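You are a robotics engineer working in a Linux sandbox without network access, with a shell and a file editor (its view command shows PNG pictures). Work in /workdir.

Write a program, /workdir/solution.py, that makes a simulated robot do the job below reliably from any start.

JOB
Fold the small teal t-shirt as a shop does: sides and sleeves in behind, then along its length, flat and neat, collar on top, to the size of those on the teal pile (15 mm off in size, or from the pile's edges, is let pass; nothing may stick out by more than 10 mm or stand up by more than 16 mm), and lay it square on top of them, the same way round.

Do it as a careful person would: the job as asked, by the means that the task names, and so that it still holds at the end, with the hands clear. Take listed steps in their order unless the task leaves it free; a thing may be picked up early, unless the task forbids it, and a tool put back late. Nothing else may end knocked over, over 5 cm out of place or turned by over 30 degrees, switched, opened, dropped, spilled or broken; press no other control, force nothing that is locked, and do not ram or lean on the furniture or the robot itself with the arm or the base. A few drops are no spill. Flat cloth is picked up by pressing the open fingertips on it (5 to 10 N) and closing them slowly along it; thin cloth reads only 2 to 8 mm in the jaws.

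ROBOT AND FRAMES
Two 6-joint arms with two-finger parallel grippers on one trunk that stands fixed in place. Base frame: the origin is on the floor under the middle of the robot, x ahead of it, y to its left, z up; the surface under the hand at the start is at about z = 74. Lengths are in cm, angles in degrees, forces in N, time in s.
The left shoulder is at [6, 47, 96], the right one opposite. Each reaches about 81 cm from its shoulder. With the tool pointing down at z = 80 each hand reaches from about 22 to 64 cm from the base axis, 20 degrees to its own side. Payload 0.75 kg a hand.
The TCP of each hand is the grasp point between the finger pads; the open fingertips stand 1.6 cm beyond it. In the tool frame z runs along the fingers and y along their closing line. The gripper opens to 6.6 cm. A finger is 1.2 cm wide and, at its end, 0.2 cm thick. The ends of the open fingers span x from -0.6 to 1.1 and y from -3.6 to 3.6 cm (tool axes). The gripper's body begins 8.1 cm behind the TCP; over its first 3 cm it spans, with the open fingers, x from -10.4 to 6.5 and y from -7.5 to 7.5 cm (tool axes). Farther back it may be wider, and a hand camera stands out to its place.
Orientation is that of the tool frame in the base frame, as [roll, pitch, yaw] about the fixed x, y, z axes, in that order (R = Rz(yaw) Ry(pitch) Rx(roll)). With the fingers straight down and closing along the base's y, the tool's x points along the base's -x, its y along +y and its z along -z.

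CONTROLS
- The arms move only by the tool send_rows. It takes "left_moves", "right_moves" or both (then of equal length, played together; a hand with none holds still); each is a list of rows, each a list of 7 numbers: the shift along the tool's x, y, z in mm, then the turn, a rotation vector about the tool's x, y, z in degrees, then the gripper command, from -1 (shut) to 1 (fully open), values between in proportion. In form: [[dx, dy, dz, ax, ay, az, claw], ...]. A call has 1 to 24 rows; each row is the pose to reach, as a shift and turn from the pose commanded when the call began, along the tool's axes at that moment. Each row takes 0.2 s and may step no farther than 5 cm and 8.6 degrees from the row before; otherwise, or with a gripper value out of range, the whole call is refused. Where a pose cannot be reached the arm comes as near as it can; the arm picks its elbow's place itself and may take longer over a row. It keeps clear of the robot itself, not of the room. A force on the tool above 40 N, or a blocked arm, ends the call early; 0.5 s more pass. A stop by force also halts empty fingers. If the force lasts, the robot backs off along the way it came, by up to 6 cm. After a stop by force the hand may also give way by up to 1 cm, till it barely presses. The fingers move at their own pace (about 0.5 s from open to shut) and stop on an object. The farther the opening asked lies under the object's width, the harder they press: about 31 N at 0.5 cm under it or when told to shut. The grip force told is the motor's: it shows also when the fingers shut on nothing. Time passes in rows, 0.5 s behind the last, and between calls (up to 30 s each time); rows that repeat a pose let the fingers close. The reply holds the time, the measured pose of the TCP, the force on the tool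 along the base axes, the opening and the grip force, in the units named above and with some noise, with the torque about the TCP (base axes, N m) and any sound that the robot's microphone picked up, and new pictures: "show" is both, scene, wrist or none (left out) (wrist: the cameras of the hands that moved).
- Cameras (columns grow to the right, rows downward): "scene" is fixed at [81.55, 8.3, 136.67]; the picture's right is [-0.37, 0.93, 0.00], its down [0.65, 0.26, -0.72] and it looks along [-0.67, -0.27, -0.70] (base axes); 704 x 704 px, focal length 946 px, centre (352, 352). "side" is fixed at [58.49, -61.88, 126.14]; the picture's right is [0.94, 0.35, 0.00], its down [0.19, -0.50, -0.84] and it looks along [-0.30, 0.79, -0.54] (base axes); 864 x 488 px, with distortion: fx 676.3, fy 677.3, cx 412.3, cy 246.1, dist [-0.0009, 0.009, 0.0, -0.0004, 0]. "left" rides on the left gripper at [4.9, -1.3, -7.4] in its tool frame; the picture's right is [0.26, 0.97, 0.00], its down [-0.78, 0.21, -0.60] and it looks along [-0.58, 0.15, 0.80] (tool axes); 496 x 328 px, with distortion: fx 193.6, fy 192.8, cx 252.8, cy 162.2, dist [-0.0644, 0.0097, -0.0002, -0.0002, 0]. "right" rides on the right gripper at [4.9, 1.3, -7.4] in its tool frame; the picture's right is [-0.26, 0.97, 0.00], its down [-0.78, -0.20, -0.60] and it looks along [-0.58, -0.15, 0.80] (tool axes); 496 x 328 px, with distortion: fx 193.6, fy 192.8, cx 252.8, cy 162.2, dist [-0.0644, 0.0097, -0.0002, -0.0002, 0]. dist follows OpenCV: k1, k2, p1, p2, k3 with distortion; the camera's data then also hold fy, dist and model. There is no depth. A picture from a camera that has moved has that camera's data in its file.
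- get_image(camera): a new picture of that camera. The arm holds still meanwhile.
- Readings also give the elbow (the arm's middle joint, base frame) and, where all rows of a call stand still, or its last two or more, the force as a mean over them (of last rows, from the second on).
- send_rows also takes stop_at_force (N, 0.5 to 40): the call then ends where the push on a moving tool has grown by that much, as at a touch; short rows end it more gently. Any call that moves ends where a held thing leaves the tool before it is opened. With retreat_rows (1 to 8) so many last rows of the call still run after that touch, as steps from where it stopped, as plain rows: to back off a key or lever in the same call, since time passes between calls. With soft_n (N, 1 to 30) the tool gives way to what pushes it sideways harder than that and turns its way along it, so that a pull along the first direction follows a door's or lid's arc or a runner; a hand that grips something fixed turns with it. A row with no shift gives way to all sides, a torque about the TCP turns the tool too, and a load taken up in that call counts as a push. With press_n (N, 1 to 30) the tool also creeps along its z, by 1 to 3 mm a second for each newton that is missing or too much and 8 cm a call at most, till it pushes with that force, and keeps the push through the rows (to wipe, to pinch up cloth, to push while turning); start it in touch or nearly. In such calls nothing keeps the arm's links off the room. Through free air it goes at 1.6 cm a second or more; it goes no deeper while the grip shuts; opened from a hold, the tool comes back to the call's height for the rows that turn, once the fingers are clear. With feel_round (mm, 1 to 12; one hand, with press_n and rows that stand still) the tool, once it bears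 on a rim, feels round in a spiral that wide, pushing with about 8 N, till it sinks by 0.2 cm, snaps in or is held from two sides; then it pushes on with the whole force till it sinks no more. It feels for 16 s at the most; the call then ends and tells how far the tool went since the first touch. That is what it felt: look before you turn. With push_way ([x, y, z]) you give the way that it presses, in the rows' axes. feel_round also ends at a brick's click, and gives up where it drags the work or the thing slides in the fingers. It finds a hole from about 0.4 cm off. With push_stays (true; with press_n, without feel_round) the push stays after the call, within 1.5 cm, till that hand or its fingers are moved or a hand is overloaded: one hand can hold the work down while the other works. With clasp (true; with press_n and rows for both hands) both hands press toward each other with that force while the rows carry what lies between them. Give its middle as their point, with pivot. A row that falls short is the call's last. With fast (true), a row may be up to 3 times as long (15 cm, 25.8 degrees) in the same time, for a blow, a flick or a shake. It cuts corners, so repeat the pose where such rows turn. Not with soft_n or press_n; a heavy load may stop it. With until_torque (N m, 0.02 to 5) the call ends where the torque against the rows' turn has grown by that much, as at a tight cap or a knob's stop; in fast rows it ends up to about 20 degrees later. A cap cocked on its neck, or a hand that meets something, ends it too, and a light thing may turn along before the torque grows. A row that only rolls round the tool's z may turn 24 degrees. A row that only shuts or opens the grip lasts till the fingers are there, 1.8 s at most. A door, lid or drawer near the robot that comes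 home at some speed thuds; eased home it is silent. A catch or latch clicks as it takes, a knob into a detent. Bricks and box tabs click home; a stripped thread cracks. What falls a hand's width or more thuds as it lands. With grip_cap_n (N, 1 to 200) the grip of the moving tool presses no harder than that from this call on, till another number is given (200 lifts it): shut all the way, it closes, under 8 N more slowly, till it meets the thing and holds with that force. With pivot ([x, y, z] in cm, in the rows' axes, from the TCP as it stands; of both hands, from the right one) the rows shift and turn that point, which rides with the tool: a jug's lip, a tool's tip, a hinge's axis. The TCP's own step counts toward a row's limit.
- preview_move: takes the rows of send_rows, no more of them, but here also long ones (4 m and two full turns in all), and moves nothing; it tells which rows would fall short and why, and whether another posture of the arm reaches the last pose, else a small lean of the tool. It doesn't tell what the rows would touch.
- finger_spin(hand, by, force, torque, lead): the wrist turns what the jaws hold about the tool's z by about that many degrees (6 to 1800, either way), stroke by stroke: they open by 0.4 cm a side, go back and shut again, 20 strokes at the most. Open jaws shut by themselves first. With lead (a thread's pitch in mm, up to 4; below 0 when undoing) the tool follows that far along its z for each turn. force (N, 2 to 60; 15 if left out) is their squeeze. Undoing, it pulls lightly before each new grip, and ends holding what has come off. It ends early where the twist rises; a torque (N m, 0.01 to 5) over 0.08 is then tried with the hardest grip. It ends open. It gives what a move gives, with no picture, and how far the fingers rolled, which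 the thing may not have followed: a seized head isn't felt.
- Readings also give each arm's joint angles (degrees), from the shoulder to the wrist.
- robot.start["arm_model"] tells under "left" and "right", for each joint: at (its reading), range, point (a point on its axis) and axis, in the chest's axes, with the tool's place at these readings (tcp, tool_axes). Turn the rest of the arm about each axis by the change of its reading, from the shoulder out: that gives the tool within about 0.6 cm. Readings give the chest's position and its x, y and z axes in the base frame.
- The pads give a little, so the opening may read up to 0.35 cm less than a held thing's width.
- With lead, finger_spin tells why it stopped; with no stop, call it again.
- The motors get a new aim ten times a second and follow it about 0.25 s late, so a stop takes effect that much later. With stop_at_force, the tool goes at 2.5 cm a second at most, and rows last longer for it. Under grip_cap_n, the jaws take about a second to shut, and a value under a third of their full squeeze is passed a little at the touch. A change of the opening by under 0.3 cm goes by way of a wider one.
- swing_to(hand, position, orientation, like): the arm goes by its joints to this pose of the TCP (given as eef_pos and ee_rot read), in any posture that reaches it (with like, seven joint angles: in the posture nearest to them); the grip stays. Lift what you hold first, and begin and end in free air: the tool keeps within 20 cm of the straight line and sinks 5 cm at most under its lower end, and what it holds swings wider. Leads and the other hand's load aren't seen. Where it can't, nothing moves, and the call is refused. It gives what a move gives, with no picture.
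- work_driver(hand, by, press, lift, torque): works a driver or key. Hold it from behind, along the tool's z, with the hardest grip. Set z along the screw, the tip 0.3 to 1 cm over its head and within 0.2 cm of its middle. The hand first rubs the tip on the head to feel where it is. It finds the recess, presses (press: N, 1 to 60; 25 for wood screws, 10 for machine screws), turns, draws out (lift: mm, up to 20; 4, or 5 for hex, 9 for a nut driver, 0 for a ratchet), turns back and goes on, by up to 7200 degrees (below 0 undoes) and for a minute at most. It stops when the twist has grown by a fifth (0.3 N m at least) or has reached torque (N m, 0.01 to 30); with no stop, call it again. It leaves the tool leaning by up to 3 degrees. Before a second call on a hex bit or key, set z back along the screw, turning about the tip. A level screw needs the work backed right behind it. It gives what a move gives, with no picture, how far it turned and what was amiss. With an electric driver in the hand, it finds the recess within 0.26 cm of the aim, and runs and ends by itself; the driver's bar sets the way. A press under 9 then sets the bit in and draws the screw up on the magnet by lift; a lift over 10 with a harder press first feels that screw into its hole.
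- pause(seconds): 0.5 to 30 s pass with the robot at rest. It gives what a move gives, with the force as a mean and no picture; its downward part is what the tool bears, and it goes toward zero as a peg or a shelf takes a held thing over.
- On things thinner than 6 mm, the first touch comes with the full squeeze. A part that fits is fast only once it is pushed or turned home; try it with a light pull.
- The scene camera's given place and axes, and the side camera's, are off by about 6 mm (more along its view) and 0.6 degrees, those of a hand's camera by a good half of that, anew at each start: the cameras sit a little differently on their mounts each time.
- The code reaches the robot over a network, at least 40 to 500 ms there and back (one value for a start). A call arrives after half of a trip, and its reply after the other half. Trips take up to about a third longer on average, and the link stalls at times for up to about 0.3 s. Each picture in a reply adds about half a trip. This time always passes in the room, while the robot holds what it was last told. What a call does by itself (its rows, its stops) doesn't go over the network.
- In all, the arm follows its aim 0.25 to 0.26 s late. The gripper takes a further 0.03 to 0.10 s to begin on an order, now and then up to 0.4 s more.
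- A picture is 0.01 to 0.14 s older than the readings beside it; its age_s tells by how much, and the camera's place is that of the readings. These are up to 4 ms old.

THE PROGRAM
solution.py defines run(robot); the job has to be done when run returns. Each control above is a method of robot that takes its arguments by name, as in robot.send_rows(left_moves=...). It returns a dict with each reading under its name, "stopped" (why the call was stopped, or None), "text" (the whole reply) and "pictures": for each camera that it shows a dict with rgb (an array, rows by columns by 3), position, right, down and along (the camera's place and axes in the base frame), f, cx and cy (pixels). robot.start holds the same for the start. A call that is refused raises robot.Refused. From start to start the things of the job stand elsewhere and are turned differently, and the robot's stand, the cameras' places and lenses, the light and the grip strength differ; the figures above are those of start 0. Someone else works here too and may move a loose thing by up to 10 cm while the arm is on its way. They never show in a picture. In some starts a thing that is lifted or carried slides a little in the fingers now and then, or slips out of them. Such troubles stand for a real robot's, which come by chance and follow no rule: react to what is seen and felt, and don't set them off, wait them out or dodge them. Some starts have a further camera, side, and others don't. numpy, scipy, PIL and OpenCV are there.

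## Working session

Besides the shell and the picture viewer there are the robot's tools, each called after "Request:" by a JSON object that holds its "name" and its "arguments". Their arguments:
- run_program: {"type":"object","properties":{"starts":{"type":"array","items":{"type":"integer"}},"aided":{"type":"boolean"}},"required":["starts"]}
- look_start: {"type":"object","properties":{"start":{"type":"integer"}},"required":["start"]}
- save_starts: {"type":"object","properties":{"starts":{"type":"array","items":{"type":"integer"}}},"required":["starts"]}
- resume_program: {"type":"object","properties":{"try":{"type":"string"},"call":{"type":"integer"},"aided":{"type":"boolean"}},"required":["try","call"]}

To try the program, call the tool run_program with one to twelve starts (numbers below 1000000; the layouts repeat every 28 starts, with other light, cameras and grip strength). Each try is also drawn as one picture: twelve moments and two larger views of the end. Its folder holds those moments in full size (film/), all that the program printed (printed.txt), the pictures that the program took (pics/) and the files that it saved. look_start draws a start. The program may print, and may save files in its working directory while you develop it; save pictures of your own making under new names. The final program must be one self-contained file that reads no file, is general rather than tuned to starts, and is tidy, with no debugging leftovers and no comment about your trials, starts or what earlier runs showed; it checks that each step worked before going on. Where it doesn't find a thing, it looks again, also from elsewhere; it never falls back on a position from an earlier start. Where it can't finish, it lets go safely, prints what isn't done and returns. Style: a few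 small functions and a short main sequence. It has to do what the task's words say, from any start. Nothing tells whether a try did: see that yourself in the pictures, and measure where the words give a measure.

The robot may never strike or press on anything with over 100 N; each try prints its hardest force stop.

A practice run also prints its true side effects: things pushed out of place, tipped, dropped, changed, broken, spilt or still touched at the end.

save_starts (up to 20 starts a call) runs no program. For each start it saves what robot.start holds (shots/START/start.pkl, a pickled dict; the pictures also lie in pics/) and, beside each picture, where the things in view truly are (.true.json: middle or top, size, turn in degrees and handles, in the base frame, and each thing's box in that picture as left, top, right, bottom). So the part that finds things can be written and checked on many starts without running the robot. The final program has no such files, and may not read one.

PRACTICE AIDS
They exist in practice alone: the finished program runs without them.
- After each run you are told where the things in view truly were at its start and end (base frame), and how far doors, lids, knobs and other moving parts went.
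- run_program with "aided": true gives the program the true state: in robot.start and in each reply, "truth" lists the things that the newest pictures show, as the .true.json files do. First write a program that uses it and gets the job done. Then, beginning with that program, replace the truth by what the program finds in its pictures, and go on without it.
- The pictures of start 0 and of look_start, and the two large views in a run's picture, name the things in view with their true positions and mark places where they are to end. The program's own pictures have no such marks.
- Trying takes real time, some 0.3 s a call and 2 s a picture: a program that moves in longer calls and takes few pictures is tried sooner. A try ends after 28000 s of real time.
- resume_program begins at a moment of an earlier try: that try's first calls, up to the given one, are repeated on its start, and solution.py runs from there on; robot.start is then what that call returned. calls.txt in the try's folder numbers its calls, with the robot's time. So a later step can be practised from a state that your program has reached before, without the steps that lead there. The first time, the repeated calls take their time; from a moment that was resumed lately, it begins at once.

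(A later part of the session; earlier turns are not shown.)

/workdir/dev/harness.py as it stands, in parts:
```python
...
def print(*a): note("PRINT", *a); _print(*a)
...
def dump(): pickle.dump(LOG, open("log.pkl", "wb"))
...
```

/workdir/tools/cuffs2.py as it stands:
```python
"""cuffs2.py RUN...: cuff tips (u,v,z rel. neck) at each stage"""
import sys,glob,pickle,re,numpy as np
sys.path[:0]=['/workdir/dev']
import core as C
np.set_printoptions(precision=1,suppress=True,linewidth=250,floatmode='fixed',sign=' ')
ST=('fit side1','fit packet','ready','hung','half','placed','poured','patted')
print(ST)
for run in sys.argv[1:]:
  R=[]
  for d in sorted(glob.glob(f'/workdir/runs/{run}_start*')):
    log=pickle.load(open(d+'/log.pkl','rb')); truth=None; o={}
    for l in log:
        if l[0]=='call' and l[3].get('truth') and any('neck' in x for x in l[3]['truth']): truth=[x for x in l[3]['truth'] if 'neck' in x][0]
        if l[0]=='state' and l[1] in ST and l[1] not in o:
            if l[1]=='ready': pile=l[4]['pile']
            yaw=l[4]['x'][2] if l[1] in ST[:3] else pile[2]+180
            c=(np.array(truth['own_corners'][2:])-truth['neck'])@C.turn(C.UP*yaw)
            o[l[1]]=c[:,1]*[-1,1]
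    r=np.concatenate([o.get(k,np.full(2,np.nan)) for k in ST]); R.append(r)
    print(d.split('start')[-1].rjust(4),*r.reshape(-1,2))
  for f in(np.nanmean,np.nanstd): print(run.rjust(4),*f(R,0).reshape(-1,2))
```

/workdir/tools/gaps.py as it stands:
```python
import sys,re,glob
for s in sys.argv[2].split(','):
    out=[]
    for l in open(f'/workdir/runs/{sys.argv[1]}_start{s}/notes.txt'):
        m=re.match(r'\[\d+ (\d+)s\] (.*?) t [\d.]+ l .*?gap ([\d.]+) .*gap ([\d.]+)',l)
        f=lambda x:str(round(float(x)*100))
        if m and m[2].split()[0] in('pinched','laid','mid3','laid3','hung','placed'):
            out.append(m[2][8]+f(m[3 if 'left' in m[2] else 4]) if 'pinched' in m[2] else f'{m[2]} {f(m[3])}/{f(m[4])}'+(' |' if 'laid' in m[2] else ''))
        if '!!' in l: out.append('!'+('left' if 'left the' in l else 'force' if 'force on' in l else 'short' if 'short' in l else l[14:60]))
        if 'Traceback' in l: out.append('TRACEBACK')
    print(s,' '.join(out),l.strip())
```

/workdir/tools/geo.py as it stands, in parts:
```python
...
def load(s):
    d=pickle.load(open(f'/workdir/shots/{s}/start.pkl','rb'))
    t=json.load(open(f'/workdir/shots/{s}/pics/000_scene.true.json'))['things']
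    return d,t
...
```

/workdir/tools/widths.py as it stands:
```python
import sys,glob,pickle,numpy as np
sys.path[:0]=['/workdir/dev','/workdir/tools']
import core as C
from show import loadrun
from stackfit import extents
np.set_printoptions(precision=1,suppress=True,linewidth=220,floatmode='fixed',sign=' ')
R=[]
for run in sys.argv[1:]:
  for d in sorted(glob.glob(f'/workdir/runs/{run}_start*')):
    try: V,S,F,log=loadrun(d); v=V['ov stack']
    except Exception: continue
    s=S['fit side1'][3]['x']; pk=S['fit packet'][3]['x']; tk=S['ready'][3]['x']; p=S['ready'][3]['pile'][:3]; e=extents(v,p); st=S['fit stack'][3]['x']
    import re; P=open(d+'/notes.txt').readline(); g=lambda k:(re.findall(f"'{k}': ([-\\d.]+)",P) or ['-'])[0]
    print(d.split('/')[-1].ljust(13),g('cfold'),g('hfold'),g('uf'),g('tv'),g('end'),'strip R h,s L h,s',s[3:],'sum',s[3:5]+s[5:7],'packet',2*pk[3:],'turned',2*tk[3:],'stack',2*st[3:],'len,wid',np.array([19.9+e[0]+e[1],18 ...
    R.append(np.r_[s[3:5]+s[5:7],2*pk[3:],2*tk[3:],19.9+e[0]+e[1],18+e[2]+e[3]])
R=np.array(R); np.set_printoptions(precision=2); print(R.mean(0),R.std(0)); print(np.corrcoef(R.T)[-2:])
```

Request:
{"name": "run_program", "arguments": {"starts": [784,787,796,807,789,804,794,785,786,800,808,810], "aided": true}}

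```text
start 784: the program ran to its end; ended at 518 s after 342 calls; force stops 0; side effects: tee pile was pushed out of place; picture: runs/041_start784/film.png
truly, at the start (base frame, cm): small teal t-shirt middle [49.9, -12.0, 74.2], its own corners (two of the hem, then the upper outer ends) [[29.9, -27.8, 74.2], [28.9, 2.4, 74.3], [59.2, 11.4, 74.3], [60.8, -34.6, 74.3]], the middle of its top edge [67.9, -11.4, 74.2], 100% lying open; folded teal t-shirt middle [43.7, -49.2, 79.1], turned -101.0 degrees; folded teal t-shirt middle [43.0, -49.2, 77.0], turned -100.0 degrees; folded teal t-shirt middle [43.5, -49.8, 75.0], turned -102.0 degrees
truly, at the end (base frame, cm): small teal t-shirt middle [39.1, -16.9, 81.1], its own corners (two of the hem, then the upper outer ends) [[45.2, -9.4, 80.8], [47.2, -20.2, 81.2], [42.0, -12.5, 80.6], [45.7, -18.2, 81.2]], the middle of its top edge [48.2, -11.6, 80.3], 30% lying open; folded teal t-shirt middle [40.3, -17.5, 79.1], turned -69.0 degrees; folded teal t-shirt middle [39.7, -17.3, 77.0], turned -68.0 degrees; folded teal t-shirt middle [40.0, -17.0, 75.0], turned -69.0 degrees

start 787: the program ran to its end; ended at 639 s after 317 calls; force stops 0; side effects: tee pile was pushed out of place; picture: runs/041_start787/film.png
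truly, at the start (base frame, cm): small teal t-shirt middle [44.9, -2.0, 74.2], its own corners (two of the hem, then the upper outer ends) [[24.9, -17.8, 74.2], [23.9, 12.4, 74.3], [54.2, 21.4, 74.3], [55.8, -24.6, 74.3]], the middle of its top edge [62.9, -1.4, 74.2], 100% lying open; folded teal t-shirt middle [35.8, -37.5, 79.1], turned -80.0 degrees; folded teal t-shirt middle [35.2, -37.3, 77.0], turned -79.0 degrees; folded teal t-shirt middle [35.9, -37.7, 75.0], turned -81.0 degrees
truly, at the end (base frame, cm): small teal t-shirt middle [33.2, -17.0, 81.1], its own corners (two of the hem, then the upper outer ends) [[41.9, -12.7, 80.6], [40.6, -23.1, 80.5], [37.1, -13.1, 81.0], [37.1, -20.9, 81.2]], the middle of its top edge [43.7, -17.8, 80.2], 30% lying open; folded teal t-shirt middle [34.0, -16.8, 79.1], turned -93.0 degrees; folded teal t-shirt middle [33.5, -16.6, 77.0], turned -91.0 degrees; folded teal t-shirt middle [33.9, -16.8, 75.0], turned -93.0 degrees

start 796: the program ran to its end; ended at 481 s after 323 calls; force stops 0; side effects: tee pile was pushed out of place; picture: runs/041_start796/film.png
truly, at the start (base frame, cm): small teal t-shirt middle [44.9, -2.0, 74.2], its own corners (two of the hem, then the upper outer ends) [[24.9, -17.8, 74.2], [23.9, 12.4, 74.3], [54.2, 21.4, 74.3], [55.8, -24.6, 74.3]], the middle of its top edge [62.9, -1.4, 74.2], 100% lying open; folded teal t-shirt middle [45.5, -37.9, 79.1], turned -71.0 degrees; folded teal t-shirt middle [44.9, -37.7, 77.0], turned -70.0 degrees; folded teal t-shirt middle [45.7, -38.0, 75.0], turned -72.0 degrees
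truly, at the end (base frame, cm): small teal t-shirt middle [37.9, -17.8, 81.1], its own corners (two of the hem, then the upper outer ends) [[44.5, -9.5, 80.8], [48.5, -21.3, 80.3], [40.2, -13.8, 80.6], [42.8, -18.8, 81.1]], the middle of its top edge [47.5, -14.9, 80.3], 30% lying open; folded teal t-shirt middle [38.8, -17.0, 79.1], turned -73.0 degrees; folded teal t-shirt middle [38.1, -16.7, 77.0], turned -72.0 degrees; folded teal t-shirt middle [38.6, -16.8, 75.0], turned -73.0 degrees

start 807: the program ran to its end; ended at 536 s after 337 calls; force stops 0; side effects: tee pile was pushed out of place; picture: runs/041_start807/film.png
truly, at the start (base frame, cm): small teal t-shirt middle [47.4, 5.2, 74.2], its own corners (two of the hem, then the upper outer ends) [[27.6, -10.8, 74.2], [26.2, 19.3, 74.3], [56.3, 28.7, 74.3], [58.6, -17.3, 74.3]], the middle of its top edge [65.4, 6.1, 74.2], 100% lying open; folded teal t-shirt middle [39.6, -36.6, 79.1], turned -54.0 degrees; folded teal t-shirt middle [38.9, -37.6, 77.0], turned -53.0 degrees; folded teal t-shirt middle [39.7, -37.5, 75.0], turned -55.0 degrees
truly, at the end (base frame, cm): small teal t-shirt middle [35.3, -17.5, 81.0], its own corners (two of the hem, then the upper outer ends) [[45.0, -13.9, 80.6], [41.7, -27.3, 79.1], [38.8, -12.1, 81.3], [39.4, -22.4, 81.1]], the middle of its top edge [46.0, -16.6, 80.0], 31% lying open; folded teal t-shirt middle [35.8, -17.1, 79.1], turned -94.0 degrees; folded teal t-shirt middle [35.2, -17.0, 77.0], turned -92.0 degrees; folded teal t-shirt middle [35.6, -17.1, 75.0], turned -95.0 degrees

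start 789: the program ran to its end; ended at 490 s after 337 calls; force stops 0; side effects: tee pile was pushed out of place; picture: runs/041_start789/film.png
truly, at the start (base frame, cm): small teal t-shirt middle [44.9, 3.0, 74.2], its own corners (two of the hem, then the upper outer ends) [[24.9, -12.8, 74.2], [23.9, 17.4, 74.3], [54.2, 26.4, 74.3], [55.8, -19.6, 74.3]], the middle of its top edge [62.9, 3.6, 74.2], 100% lying open; folded teal t-shirt middle [44.8, -35.6, 79.1], turned -100.0 degrees; folded teal t-shirt middle [44.1, -35.5, 77.0], turned -99.0 degrees; folded teal t-shirt middle [44.6, -36.1, 75.0], turned -101.0 degrees
truly, at the end (base frame, cm): small teal t-shirt middle [42.0, -18.7, 81.1], its own corners (two of the hem, then the upper outer ends) [[46.2, -11.1, 80.6], [51.2, -20.8, 80.6], [46.2, -14.4, 80.6], [47.0, -22.4, 81.7]], the middle of its top edge [52.7, -16.2, 80.2], 32% lying open; folded teal t-shirt middle [42.8, -17.8, 79.1], turned -72.0 degrees; folded teal t-shirt middle [42.1, -17.5, 77.0], turned -70.0 degrees; folded teal t-shirt middle [42.8, -17.6, 75.0], turned -73.0 degrees

start 804: the program ran to its end; ended at 533 s after 333 calls; force stops 0; side effects: tee pile was pushed out of place; picture: runs/041_start804/film.png
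truly, at the start (base frame, cm): small teal t-shirt middle [42.3, -2.2, 74.2], its own corners (two of the hem, then the upper outer ends) [[21.4, -16.7, 74.2], [22.2, 13.4, 74.3], [53.0, 20.5, 74.3], [51.8, -25.5, 74.3]], the middle of its top edge [60.3, -2.7, 74.2], 100% lying open; folded teal t-shirt middle [31.5, -41.1, 79.1], turned -97.0 degrees; folded teal t-shirt middle [30.9, -41.0, 77.0], turned -96.0 degrees; folded teal t-shirt middle [31.3, -41.6, 75.0], turned -99.0 degrees
truly, at the end (base frame, cm): small teal t-shirt middle [33.5, -17.1, 81.1], its own corners (two of the hem, then the upper outer ends) [[41.4, -13.9, 80.7], [41.0, -22.6, 81.1], [37.0, -14.9, 81.0], [35.4, -21.2, 81.4]], the middle of its top edge [44.1, -18.2, 80.2], 30% lying open; folded teal t-shirt middle [34.1, -17.0, 79.1], turned -95.0 degrees; folded teal t-shirt middle [33.5, -16.8, 77.0], turned -93.0 degrees; folded teal t-shirt middle [33.9, -16.9, 75.0], turned -95.0 degrees

start 794: the program ran to its end; ended at 553 s after 323 calls; force stops 0; side effects: tee pile was pushed out of place; picture: runs/041_start794/film.png
truly, at the start (base frame, cm): small teal t-shirt middle [44.9, -2.0, 74.2], its own corners (two of the hem, then the upper outer ends) [[24.9, -17.8, 74.2], [23.9, 12.4, 74.3], [54.2, 21.4, 74.3], [55.8, -24.6, 74.3]], the middle of its top edge [62.9, -1.4, 74.2], 100% lying open; folded teal t-shirt middle [40.2, -38.5, 79.1], turned -114.0 degrees; folded teal t-shirt middle [39.3, -38.4, 77.0], turned -113.0 degrees; folded teal t-shirt middle [39.6, -39.1, 75.0], turned -115.0 degrees
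truly, at the end (base frame, cm): small teal t-shirt middle [40.8, -18.4, 81.1], its own corners (two of the hem, then the upper outer ends) [[46.3, -11.3, 80.5], [50.3, -20.8, 80.5], [43.2, -13.0, 81.1], [44.7, -21.0, 81.9]], the middle of its top edge [50.8, -15.3, 79.9], 29% lying open; folded teal t-shirt middle [40.7, -17.9, 79.1], turned -70.0 degrees; folded teal t-shirt middle [40.0, -17.6, 77.0], turned -69.0 degrees; folded teal t-shirt middle [40.5, -17.6, 75.0], turned -70.0 degrees

start 785: the program ran to its end; ended at 498 s after 318 calls; force stops 0; side effects: tee pile was pushed out of place; picture: runs/041_start785/film.png
truly, at the start (base frame, cm): small teal t-shirt middle [42.5, -3.0, 74.2], its own corners (two of the hem, then the upper outer ends) [[22.7, -18.9, 74.2], [21.3, 11.2, 74.3], [51.6, 20.5, 74.3], [53.6, -25.5, 74.3]], the middle of its top edge [60.5, -2.2, 74.2], 100% lying open; folded teal t-shirt middle [34.5, -43.9, 79.1], turned -87.0 degrees; folded teal t-shirt middle [33.9, -43.7, 77.0], turned -86.0 degrees; folded teal t-shirt middle [34.6, -44.4, 75.0], turned -89.0 degrees
truly, at the end (base frame, cm): small teal t-shirt middle [33.7, -16.8, 81.0], its own corners (two of the hem, then the upper outer ends) [[44.1, -11.4, 80.7], [43.4, -23.4, 80.7], [37.1, -12.5, 80.9], [36.1, -20.6, 81.6]], the middle of its top edge [43.0, -16.2, 80.8], 29% lying open; folded teal t-shirt middle [34.9, -16.8, 79.1], turned -94.0 degrees; folded teal t-shirt middle [34.4, -16.7, 77.0], turned -92.0 degrees; folded teal t-shirt middle [34.8, -16.8, 75.0], turned -94.0 degrees

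start 786: the program ran to its end; ended at 509 s after 318 calls; force stops 0; side effects: tee pile was pushed out of place; picture: runs/041_start786/film.png
truly, at the start (base frame, cm): small teal t-shirt middle [44.9, -7.0, 74.2], its own corners (two of the hem, then the upper outer ends) [[24.9, -22.8, 74.2], [23.9, 7.4, 74.3], [54.2, 16.4, 74.3], [55.8, -29.6, 74.3]], the middle of its top edge [62.9, -6.4, 74.2], 100% lying open; folded teal t-shirt middle [33.1, -36.4, 79.1], turned -89.0 degrees; folded teal t-shirt middle [32.6, -36.3, 77.0], turned -88.0 degrees; folded teal t-shirt middle [33.2, -36.9, 75.0], turned -91.0 degrees
truly, at the end (base frame, cm): small teal t-shirt middle [34.1, -16.9, 81.1], its own corners (two of the hem, then the upper outer ends) [[43.6, -14.7, 80.7], [41.7, -23.5, 80.5], [36.8, -12.5, 81.1], [37.6, -21.4, 81.5]], the middle of its top edge [44.5, -17.9, 80.1], 29% lying open; folded teal t-shirt middle [34.5, -16.7, 79.1], turned -97.0 degrees; folded teal t-shirt middle [33.9, -16.6, 77.0], turned -95.0 degrees; folded teal t-shirt middle [34.3, -16.9, 75.0], turned -97.0 degrees

start 800: the program ran to its end; ended at 542 s after 329 calls; force stops 0; side effects: tee pile was pushed out of place; picture: runs/041_start800/film.png
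truly, at the start (base frame, cm): small teal t-shirt middle [39.3, 1.5, 74.2], its own corners (two of the hem, then the upper outer ends) [[19.3, -14.2, 74.2], [18.3, 15.9, 74.3], [48.7, 24.8, 74.3], [50.1, -21.2, 74.3]], the middle of its top edge [57.3, 2.1, 74.2], 100% lying open; folded teal t-shirt middle [43.1, -39.7, 79.1], turned -85.0 degrees; folded teal t-shirt middle [42.5, -39.4, 77.0], turned -84.0 degrees; folded teal t-shirt middle [43.2, -40.0, 75.0], turned -87.0 degrees
truly, at the end (base frame, cm): small teal t-shirt middle [38.4, -18.6, 81.1], its own corners (two of the hem, then the upper outer ends) [[44.4, -11.3, 80.9], [49.8, -22.4, 80.3], [41.5, -13.6, 81.0], [42.7, -21.4, 81.4]], the middle of its top edge [47.8, -15.9, 80.3], 28% lying open; folded teal t-shirt middle [39.0, -17.9, 79.1], turned -71.0 degrees; folded teal t-shirt middle [38.4, -17.6, 77.0], turned -70.0 degrees; folded teal t-shirt middle [38.9, -17.5, 75.0], turned -72.0 degrees

start 808: the program ran to its end; ended at 483 s after 327 calls; force stops 0; side effects: tee pile was pushed out of place; picture: runs/041_start808/film.png
truly, at the start (base frame, cm): small teal t-shirt middle [47.1, -8.6, 74.2], its own corners (two of the hem, then the upper outer ends) [[27.4, -24.7, 74.2], [25.8, 5.4, 74.2], [56.0, 14.9, 74.3], [58.3, -31.1, 74.3]], the middle of its top edge [65.1, -7.7, 74.2], 100% lying open; folded teal t-shirt middle [43.6, -45.5, 79.1], turned -107.0 degrees; folded teal t-shirt middle [42.8, -45.4, 77.0], turned -106.0 degrees; folded teal t-shirt middle [43.2, -46.1, 75.0], turned -108.0 degrees
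truly, at the end (base frame, cm): small teal t-shirt middle [40.5, -17.9, 81.0], its own corners (two of the hem, then the upper outer ends) [[45.4, -6.3, 79.8], [52.3, -23.5, 79.7], [42.5, -13.8, 80.6], [45.2, -19.4, 81.0]], the middle of its top edge [49.9, -13.7, 80.3], 32% lying open; folded teal t-shirt middle [41.2, -17.4, 79.1], turned -68.0 degrees; folded teal t-shirt middle [40.5, -17.4, 77.0], turned -67.0 degrees; folded teal t-shirt middle [40.8, -17.0, 75.0], turned -69.0 degrees

start 810: the program ran to its end; ended at 535 s after 329 calls; force stops 0; side effects: tee pile was pushed out of place; picture: runs/041_start810/film.png
truly, at the start (base frame, cm): small teal t-shirt middle [44.9, -2.0, 74.2], its own corners (two of the hem, then the upper outer ends) [[24.9, -17.8, 74.2], [23.9, 12.4, 74.3], [54.2, 21.4, 74.3], [55.8, -24.6, 74.3]], the middle of its top edge [62.9, -1.4, 74.2], 100% lying open; folded teal t-shirt middle [36.0, -37.2, 79.1], turned -73.0 degrees; folded teal t-shirt middle [35.4, -37.0, 77.0], turned -72.0 degrees; folded teal t-shirt middle [36.2, -37.3, 75.0], turned -75.0 degrees
truly, at the end (base frame, cm): small teal t-shirt middle [34.1, -17.6, 81.1], its own corners (two of the hem, then the upper outer ends) [[42.8, -14.2, 81.2], [43.7, -23.4, 80.9], [38.1, -13.6, 81.0], [37.0, -22.4, 81.5]], the middle of its top edge [43.5, -18.0, 80.5], 28% lying open; folded teal t-shirt middle [34.9, -17.1, 79.1], turned -94.0 degrees; folded teal t-shirt middle [34.3, -17.0, 77.0], turned -93.0 degrees; folded teal t-shirt middle [34.8, -17.1, 75.0], turned -95.0 degrees
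```

```bash
cd /workdir; python tools/widths.py 041 | cut -c1-13,38-220; python tools/flare.py -v 041; python tools/cuffs2.py 041 2>/dev/null | tail -2; python tools/gaps.py 041 784,785,786,787,789,794,796,800,804,807,808,810
```

```text
041_start784 strip R h,s L h,s [ 7.3  8.3  7.7  8.7] sum [ 15.0  17.0] packet [ 18.9  16.5  17.2] turned [ 18.6  17.1  17.4] stack [ 21.0  16.5  19.2] len,wid [ 20.8  19.2]
041_start785 strip R h,s L h,s [ 8.6  8.9  7.1  8.8] sum [ 15.7  17.7] packet [ 19.4  17.2  18.1] turned [ 19.3  17.9  17.7] stack [ 19.8  16.5  19.5] len,wid [ 20.1  19.2]
041_start786 strip R h,s L h,s [ 8.4  8.4  7.9  8.6] sum [ 16.2  17.0] packet [ 19.3  18.1  17.3] turned [ 19.1  19.2  17.0] stack [ 20.2  17.3  18.0] len,wid [ 19.9  18.3]
041_start787 strip R h,s L h,s [ 8.7  8.5  7.3  8.7] sum [ 16.0  17.2] packet [ 19.0  17.5  17.1] turned [ 19.0  19.1  17.2] stack [ 20.7  16.8  18.2] len,wid [ 20.8  18.4]
041_start789 strip R h,s L h,s [ 7.5  8.5  7.8  8.5] sum [ 15.3  17.0] packet [ 18.9  16.7  17.2] turned [ 18.7  17.3  17.6] stack [ 21.5  16.5  20.2] len,wid [ 21.2  19.4]
041_start794 strip R h,s L h,s [ 8.5  8.6  7.3  8.5] sum [ 15.8  17.0] packet [ 18.9  17.2  17.7] turned [ 18.6  17.7  17.9] stack [ 20.7  17.0  18.0] len,wid [ 20.0  18.5]
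041_start796 strip R h,s L h,s [ 8.2  8.6  7.8  8.5] sum [ 16.0  17.2] packet [ 18.8  18.2  17.2] turned [ 19.0  18.9  18.0] stack [ 20.5  17.2  19.1] len,wid [ 20.3  19.0]
041_start800 strip R h,s L h,s [ 8.0  8.8  7.5  8.7] sum [ 15.6  17.5] packet [ 18.9  16.7  17.8] turned [ 18.7  16.8  17.6] stack [ 20.2  15.4  19.6] len,wid [ 20.0  19.2]
041_start804 strip R h,s L h,s [ 8.0  8.7  7.9  8.8] sum [ 15.9  17.5] packet [ 19.0  17.4  17.8] turned [ 19.0  17.7  18.2] stack [ 20.8  17.6  18.2] len,wid [ 20.7  18.6]
041_start807 strip R h,s L h,s [ 8.5  8.2  6.7  8.9] sum [ 15.2  17.1] packet [ 19.0  16.2  19.0] turned [ 18.8  16.9  17.6] stack [ 21.2  17.4  16.3] len,wid [ 21.0  19.1]
041_start808 strip R h,s L h,s [ 8.6  8.0  7.8  8.6] sum [ 16.5  16.6] packet [ 19.1  18.4  18.1] turned [ 19.1  19.1  18.5] stack [ 20.6  17.1  20.5] len,wid [ 20.2  20.0]
041_start810 strip R h,s L h,s [ 7.9  8.7  8.0  8.1] sum [ 16.0  16.8] packet [ 19.4  17.3  17.3] turned [ 19.1  18.2  17.8] stack [ 20.2  16.3  18.5] len,wid [ 20.4  18.1]
[ 15.76  17.118.92  18.01  17.71  20.45  18.92] [ 0.41  0.29  0.19  0.68  0.53  0.23  0.87  0.41  0.42  0.52]
[[-0.59 -0.09 -0.35 -0.09  1.00  0.14]
 [-0.16 -0.10 -0.20  0.44  0.14  1.00]]
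 784 [ 7.7  7.3  8.7  8.3] [ 1.5 -1.0  0.4] [ 2.6 -2.1  0.4] [ 3.5 -4.1 -0.1] [ 6.3 -4.5  2.6]
 785 [ 7.1  8.6  8.8  8.9] [ 1.3 -2.7 -0.2] [ 3.4 -2.3  0.1] [ 2.7 -6.3 -1.2] [ 6.4 -5.8  1.2]
 786 [ 7.9  8.4  8.6  8.4] [ 2.1 -2.9  0.3] [ 3.1 -3.1  0.2] [ 1.5 -4.9 -0.4] [ 3.4 -5.5  0.2]
 787 [ 7.3  8.7  8.7  8.5] [ 0.9 -2.6 -0.1] [ 3.3 -3.3 -0.0] [ 3.8 -6.1 -1.4] [ 4.6 -5.8 -0.5]
 789 [ 7.8  7.5  8.5  8.5] [ 1.9 -1.6  0.1] [ 3.3 -2.3  0.2] [ 2.9 -5.4 -2.2] [ 5.1 -5.1 -1.3]
 794 [ 7.3  8.5  8.5  8.6] [ 0.9 -2.6  0.2] [ 4.3 -3.1 -0.5] [ 2.5 -5.3 -1.8] [ 4.6 -5.7 -0.6]
 796 [ 7.8  8.2  8.5  8.6] [ 1.9 -1.5  0.4] [ 3.2 -3.7 -0.1] [ 3.9 -6.1 -1.9] [ 5.9 -6.1  0.0]
 800 [ 7.5  8.0  8.7  8.8] [ 2.1 -2.2 -0.6] [ 2.0 -2.9 -0.6] [ 1.9 -7.0 -2.8] [ 4.5 -7.9 -1.1]
 804 [ 7.9  8.0  8.8  8.7] [ 1.8 -2.0 -0.1] [ 3.1 -3.4 -0.4] [ 1.6 -5.9 -1.5] [ 3.7 -5.1 -0.3]
 807 [ 6.7  8.5  8.9  8.2] [ 1.1 -3.2 -0.3] [ 1.7 -3.6  0.6] [ 1.9 -7.6 -0.6] [ 3.9 -9.8  1.2]
 808 [ 7.8  8.6  8.6  8.0] [ 1.6 -3.6 -0.2] [ 3.7 -5.6  0.3] [ 6.1 -7.8 -1.7] [ 8.8 -9.7  0.1]
 810 [ 8.0  7.9  8.1  8.7] [ 2.0 -2.1 -0.0] [ 3.3 -3.8 -0.6] [ 1.6 -5.7 -1.7] [ 3.8 -5.4  0.1]
041 hemL,R,shL,R [ 7.6  8.2  8.6  8.5] [ 1.6 -2.3 -0.0] [ 3.1 -3.3 -0.0] [ 2.8 -6.0 -1.4] [ 5.1 -6.4  0.1]
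041 hemL,R,shL,R [ 0.4  0.4  0.2  0.2] [ 0.4  0.7  0.3] [ 0.7  0.9  0.4] [ 1.3  1.0  0.7] [ 1.5  1.7  1.0]
 041 [ 5.0  3.9] [ 4.8  4.2] [ 4.8  4.4] [ 4.8  3.2] [ nan  nan] [ 3.8  3.8] [ 3.7  3.9] [ 3.6  4.0]
 041 [ 0.3  1.1] [ 0.4  1.0] [ 0.4  0.9] [ 0.6  1.0] [ nan  nan] [ 0.9  1.0] [ 0.9  1.0] [ 0.8  1.0]
784 !short r23 l13 !left l26 laid 26/23 | l26 r21 laid 26/18 | !short l31 r26 laid3 26/26 | l65 r60 hung 62/57 placed 62/57 [342 3514s] end
785 r24 l20 laid 20/24 | l20 r20 laid 24/20 | l34 r34 laid3 34/31 | l78 r75 hung 71/68 placed 71/68 [318 3406s] end
786 r23 l17 laid 13/23 | l23 r20 laid 23/20 | l36 r36 laid3 36/36 | l69 r69 hung 66/66 placed 66/66 [318 3265s] end
787 r23 l20 laid 20/20 | l23 r20 laid 23/20 | l47 r23 laid3 43/23 | l66 r66 hung 62/62 placed 62/62 [317 3705s] end
789 r22 l18 laid 18/25 | l22 r22 laid 22/22 | l32 r43 laid3 25/40 | l76 r83 hung 68/72 placed 68/72 [337 3007s] end
794 r22 l18 laid 18/22 | l22 r26 laid 22/22 | l33 r30 laid3 30/22 | l63 r70 hung 59/67 placed 59/67 [323 3517s] end
796 r21 l18 laid 18/21 | l24 r21 laid 24/21 | !short l45 r24 laid3 42/24 | l75 r75 hung 69/72 placed 69/72 [323 3320s] end
800 r23 l19 laid 17/23 | l25 r27 laid 25/25 | l34 r27 laid3 23/27 | l73 r73 hung 67/69 placed 69/69 [329 3497s] end
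804 r24 l0 l24 laid 24/24 | l24 r24 laid 24/20 | l32 r32 laid3 28/32 | l80 r72 hung 72/68 placed 72/68 [333 3537s] end
807 r21 l18 laid 18/21 | l23 r24 laid 23/24 | !short l21 r29 laid3 20/29 | l72 r78 hung 68/72 placed 69/72 [337 3490s] end
808 r25 l16 laid 13/23 | l23 r23 laid 23/23 | l35 r39 laid3 33/38 | l77 r74 hung 72/68 placed 72/68 [327 3236s] end
810 r22 l22 laid 22/22 | l22 r22 laid 22/22 | l34 r32 !short laid3 34/32 | l76 r77 hung 68/70 placed 72/70 [329 3549s] end
```

```bash
cd /workdir; cat > tools/tops2.py <<'E'
import sys,glob,pickle,re,numpy as np
np.set_printoptions(precision=1,suppress=True,linewidth=250,floatmode='fixed')
R=[]
for d in sorted(glob.glob(f'/workdir/runs/{sys.argv[1]}_start*')):
    log=pickle.load(open(d+'/log.pkl','rb')); o=[]; txt=''
    for l in log:
        if l[0]=='call' and l[3].get('truth') and any('neck' in x for x in l[3]['truth']): t=[x for x in l[3]['truth'] if 'neck' in x][0]
        if l[0]=='state' and l[1] in('fit side1','ironed','fit packet','ready','poured','patup','over'):
            z=t['top_z']-(80.1 if t['top_z']>80.5 else 74)
            if l[1]=='patup' and t['top_z']<80.5: continue
            txt+=('' if l[1]=='patup' else ' '+l[1])+f' {z:.1f}'; o.append(z)
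    print(d.split('start')[-1],re.findall("'inset': ([\\d.]+)",open(d+'/notes.txt').readline()),txt); R.append(o)
np.set_printoptions(precision=2); print(np.mean([r for r in R if len(r)==len(R[0])],0))
E
python tools/tops2.py 041; NOFIT=1 python tools/show.py tmp/a.png 4 300 041 784,785,786,787,789,794,796,800,804,807,808,810 'fr:ov stack'
```

```text
784 ['0.9']  fit side1 2.7 ironed 2.5 fit packet 3.4 ready 3.4 poured 3.6 3.5 3.2 3.1 3.2 3.1 2.9 2.9 2.9 over 2.9 2.9 3.0 3.1 2.6 2.7 2.7 2.6 2.6
785 ['1.5']  fit side1 2.2 ironed 2.2 fit packet 3.3 ready 3.2 poured 3.3 3.3 3.2 3.1 2.7 2.6 2.7 2.6 2.6 over 2.6 2.5 2.5 2.5 2.4 2.4 2.4 2.4 2.5
786 ['0.9']  fit side1 2.4 ironed 2.5 fit packet 3.1 ready 2.8 poured 3.5 3.4 3.4 3.0 2.6 2.6 2.6 2.6 2.6 over 2.6 2.7 2.7 2.7 2.5 2.4 2.5 2.5 2.5
787 ['1.5']  fit side1 2.2 ironed 2.4 fit packet 3.4 ready 3.3 poured 3.3 3.0 3.0 2.7 2.7 2.8 2.8 2.8 2.8 over 2.8 2.8 2.9 3.0 2.7 2.7 2.8 2.8 2.8
789 ['0.9']  fit side1 2.3 ironed 2.1 fit packet 4.2 ready 3.7 poured 3.7 3.2 3.1 2.9 2.7 2.6 2.6 2.6 2.6 over 2.6 2.6 2.6 2.6 2.6 2.5 2.5 2.5 2.5
794 ['0.9']  fit side1 2.3 ironed 2.3 fit packet 3.6 ready 3.2 poured 3.5 3.4 3.3 3.1 3.0 3.0 2.9 2.9 2.8 over 2.8 2.9 2.8 2.8 2.8 2.8 2.8 2.8 2.8
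796 ['0.9']  fit side1 2.4 ironed 2.2 fit packet 3.3 ready 3.3 poured 3.3 3.2 3.2 2.9 2.8 2.6 2.6 2.6 2.6 over 2.6 2.6 2.5 2.6 2.6 2.6 2.6 2.5 2.5
800 ['1.5']  fit side1 2.7 ironed 2.5 fit packet 3.7 ready 3.5 poured 3.1 3.0 2.9 2.8 2.6 2.7 2.8 2.6 2.7 over 2.7 2.7 2.6 2.7 2.5 2.5 2.7 2.6 2.6
804 ['1.5']  fit side1 2.7 ironed 2.1 fit packet 3.4 ready 3.4 poured 3.8 3.3 3.2 3.0 3.0 2.9 3.0 2.8 2.8 over 2.8 2.8 2.8 2.7 2.6 2.6 2.6 2.6 2.6
807 ['1.5']  fit side1 2.4 ironed 2.2 fit packet 3.6 ready 3.6 poured 3.1 2.9 2.8 2.8 2.8 2.7 2.6 2.5 2.5 over 2.5 2.5 2.5 2.5 2.5 2.5 2.5 2.6 2.6
808 ['0.9']  fit side1 2.3 ironed 2.3 fit packet 3.1 ready 3.1 poured 3.1 3.1 3.1 2.8 2.8 2.8 2.8 2.7 2.7 over 2.7 2.8 2.7 2.7 2.7 2.6 2.7 2.8 2.8
810 ['1.5']  fit side1 3.1 ironed 2.3 fit packet 3.4 ready 3.3 poured 3.2 3.1 3.0 3.0 2.9 2.7 2.6 2.6 2.6 over 2.6 2.6 2.6 2.6 2.6 2.6 2.6 2.5 2.5
[2.48 2.30 3.46 3.32 3.38 3.20 3.12 2.93 2.82 2.76 2.74 2.68 2.68 2.68 2.70 2.68 2.71 2.59 2.58 2.62 2.60 2.61]
```

View /workdir/tmp/a.png

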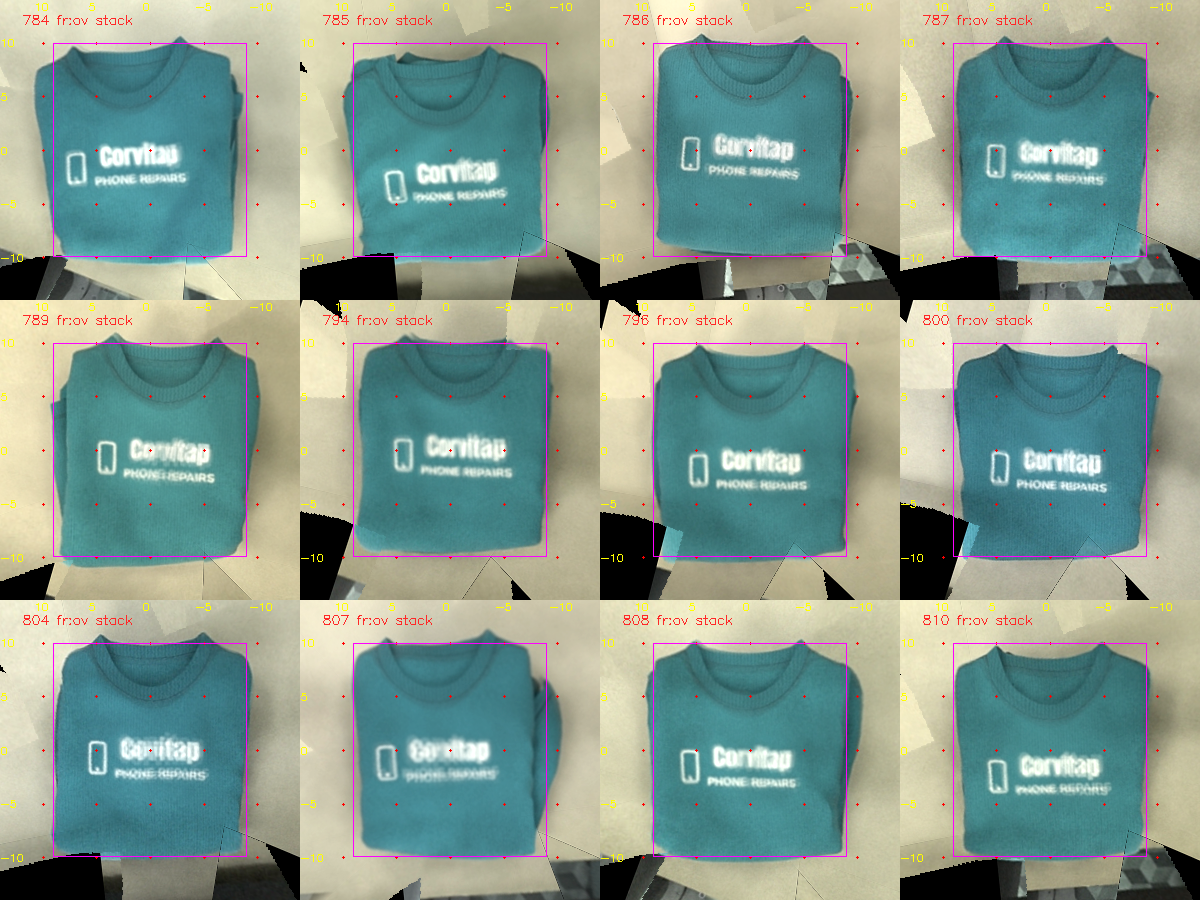

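```bash
cd /workdir; cat > tools/creep.py <<'E'
"""creep.py RUN...: distance between the hem corners at each stage"""
import sys,glob,pickle,re,numpy as np,warnings
warnings.simplefilter('ignore')
np.set_printoptions(precision=1,suppress=True,linewidth=250,floatmode='fixed',formatter={'float':lambda x:f'{x:5.1f}'})
ST=('fit side1','hover','pinched','laid3','fit packet','ready','pinched2','hung','placed','patted')
print(ST); ALL=[]
for run in [a for a in sys.argv[1:] if a!='-v']:
  R=[]
  for d in sorted(glob.glob(f'/workdir/runs/{run}_start*')):
    log=pickle.load(open(d+'/log.pkl','rb')); o={}; P=open(d+'/notes.txt').readline()
    for l in log:
        if l[0]=='call' and l[3].get('truth') and any('neck' in x for x in l[3]['truth']): t=[x for x in l[3]['truth'] if 'neck' in x][0]
        if l[0]=='state':
            tag=l[1]
            if tag=='hover left' and 'fit side1' in o: tag='hover'
            if tag=='pinched right' and 'fit side1' in o: tag='pinched2' if 'ready' in o else 'pinched'
            if tag in ST and tag not in o: c=np.array(t['own_corners']); o[tag]=np.linalg.norm(c[0]-c[1])
    r=np.array([o.get(k,np.nan) for k in ST]); R.append(r); s=int(d.split('start')[-1]); ALL.append((s%28,run,r))
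    if '-v' in sys.argv: print(run,str(s).rjust(4),str(s%28).rjust(2),r,re.findall("'spats': (\\[.{0,6})",P))
  print(run,'mean   ',np.nanmean(R,0)); print(run,'step sd',np.r_[np.nanstd(R,0)[0],np.nanstd(np.diff(R,axis=1),0)])
pickle.dump(ALL,open('/workdir/tmp/creep.pkl','wb'))
E
python tools/creep.py -v 021; python tools/creep.py 022 023 024 034 041; python - <<'E'
import pickle,numpy as np
A=pickle.load(open('/workdir/tmp/creep.pkl','rb'))
M={r:np.nanmean([x[2][-1]-x[2][0] for x in A if x[1]==r]) for r in set(x[1] for x in A)}
for l in range(28): print(l,[round(float(x[2][-1]-x[2][0]-M[x[1]]),1) for x in A if x[0]==l],end='; ')
E
```

```text
('fit side1', 'hover', 'pinched', 'laid3', 'fit packet', 'ready', 'pinched2', 'hung', 'placed', 'patted')
021    0  0 [  6.3   5.2   4.2   6.2   6.0   6.2   6.5   9.8  11.9  12.2] ['[(11.5,']
021   12 12 [  6.3   7.1   6.0   8.2   7.1   7.4   7.7  11.9  12.3  12.3] ['[(33, 7']
021   13 13 [  6.8   6.8   6.6   9.2   8.3   8.9   9.0  12.7  15.2  15.8] ['[(11.5,']
021   15 15 [  3.5   3.8   3.1   4.1   3.4   3.5   3.8   8.8  10.0   9.7] ['[(33, 7']
021   20 20 [  5.8   5.4   4.3   6.3   6.1   6.0   6.2   9.3  12.4  13.1] ['[(33, 7']
021   22 22 [  nan   nan   nan   nan   nan   nan   nan   nan   nan   nan] ['[(33, 7']
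021   24 24 [  4.0   3.7   2.6   4.5   3.5   3.7   3.9   6.8   7.6   8.3] ['[(11.5,']
021   25 25 [  4.7   5.0   4.0   5.7   5.6   5.3   5.6   7.0   9.8  10.3] ['[(33, 7']
021   27 27 [  4.0   4.7   5.4   6.4   5.9   6.3   6.5   8.4  11.0  11.2] ['[(11.5,']
021    3  3 [  4.5   5.5   4.9   7.7   6.5   6.4   6.8  10.6  13.7  13.8] ['[(33, 7']
021    4  4 [  4.3   4.1   3.2   5.6   5.1   5.0   5.2   9.3  10.8  10.7] ['[(33, 7']
021    9  9 [  6.4   6.4   5.3   6.9   7.0   6.8   7.3   9.9  10.7  10.9] ['[(33, 7']
021 mean    [  5.1   5.3   4.5   6.4   5.9   6.0   6.2   9.5  11.4  11.7]
021 step sd [  1.1   0.6   0.5   0.5   0.4   0.2   0.1   1.0   0.9   0.3]
('fit side1', 'hover', 'pinched', 'laid3', 'fit packet', 'ready', 'pinched2', 'hung', 'placed', 'patted')
022 mean    [  6.3   6.4   5.6   7.3   6.9   7.0   7.3   9.4  11.4  11.6]
022 step sd [  1.4   0.4   0.3   0.8   0.5   0.2   0.1   1.3   0.7   0.3]
023 mean    [  7.1   7.2   6.4   7.9   7.4   7.7   8.0   9.9  11.9  12.2]
023 step sd [  1.4   0.3   0.4   0.5   0.3   0.2   0.1   1.0   0.7   0.4]
024 mean    [  6.2   6.3   5.4   7.3   7.0   7.2   7.5   9.6  12.2  12.5]
024 step sd [  0.9   0.4   0.5   0.7   0.3   0.2   0.1   0.8   0.6   0.3]
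034 mean    [  3.1   3.1   2.4   5.0   4.4   4.5   4.7   6.3   7.8   7.8]
034 step sd [  0.9   0.2   0.3   1.4   0.3   0.2   0.2   1.5   0.9   0.2]
041 mean    [  4.0   5.9   5.1   6.7   6.4   6.4   6.8   9.0  11.4  11.5]
041 step sd [  0.7   0.7   0.3   0.6   0.5   0.1   0.2   1.4   1.2   0.2]
0 [0.7, -0.7, 0.8]; 1 [-0.3, -3.5, 0.6]; 2 [-0.1, 0.7, -3.7]; 3 [-0.3, -1.8, -0.6]; 4 [-1.5]; 5 [4.0, -4.1, -0.7]; 6 [-1.7]; 7 [0.3, 3.4, -1.7]; 8 [0.4]; 9 [1.8]; 10 [-2.3, 3.6, -0.8]; 11 [2.8, -1.5, 1.5]; 12 [-2.2, 0.6, 1.1]; 13 [2.0, -1.6]; 14 [1.4]; 15 [-0.4, 0.2]; 16 [-1.2, 2.1, 0.6]; 17 [-3.6]; 18 [0.4]; 19 [-2.5, 0.9, 2.2]; 20 [2.2, 0.0, 1.1, -2.7]; 21 [0.8]; 22 [1.0]; 23 [-2.2, -2.1, 2.1]; 24 [-1.3, -0.6, 5.7]; 25 []; 26 [2.4, -2.3]; 27 [1.8, -1.3]; 
```

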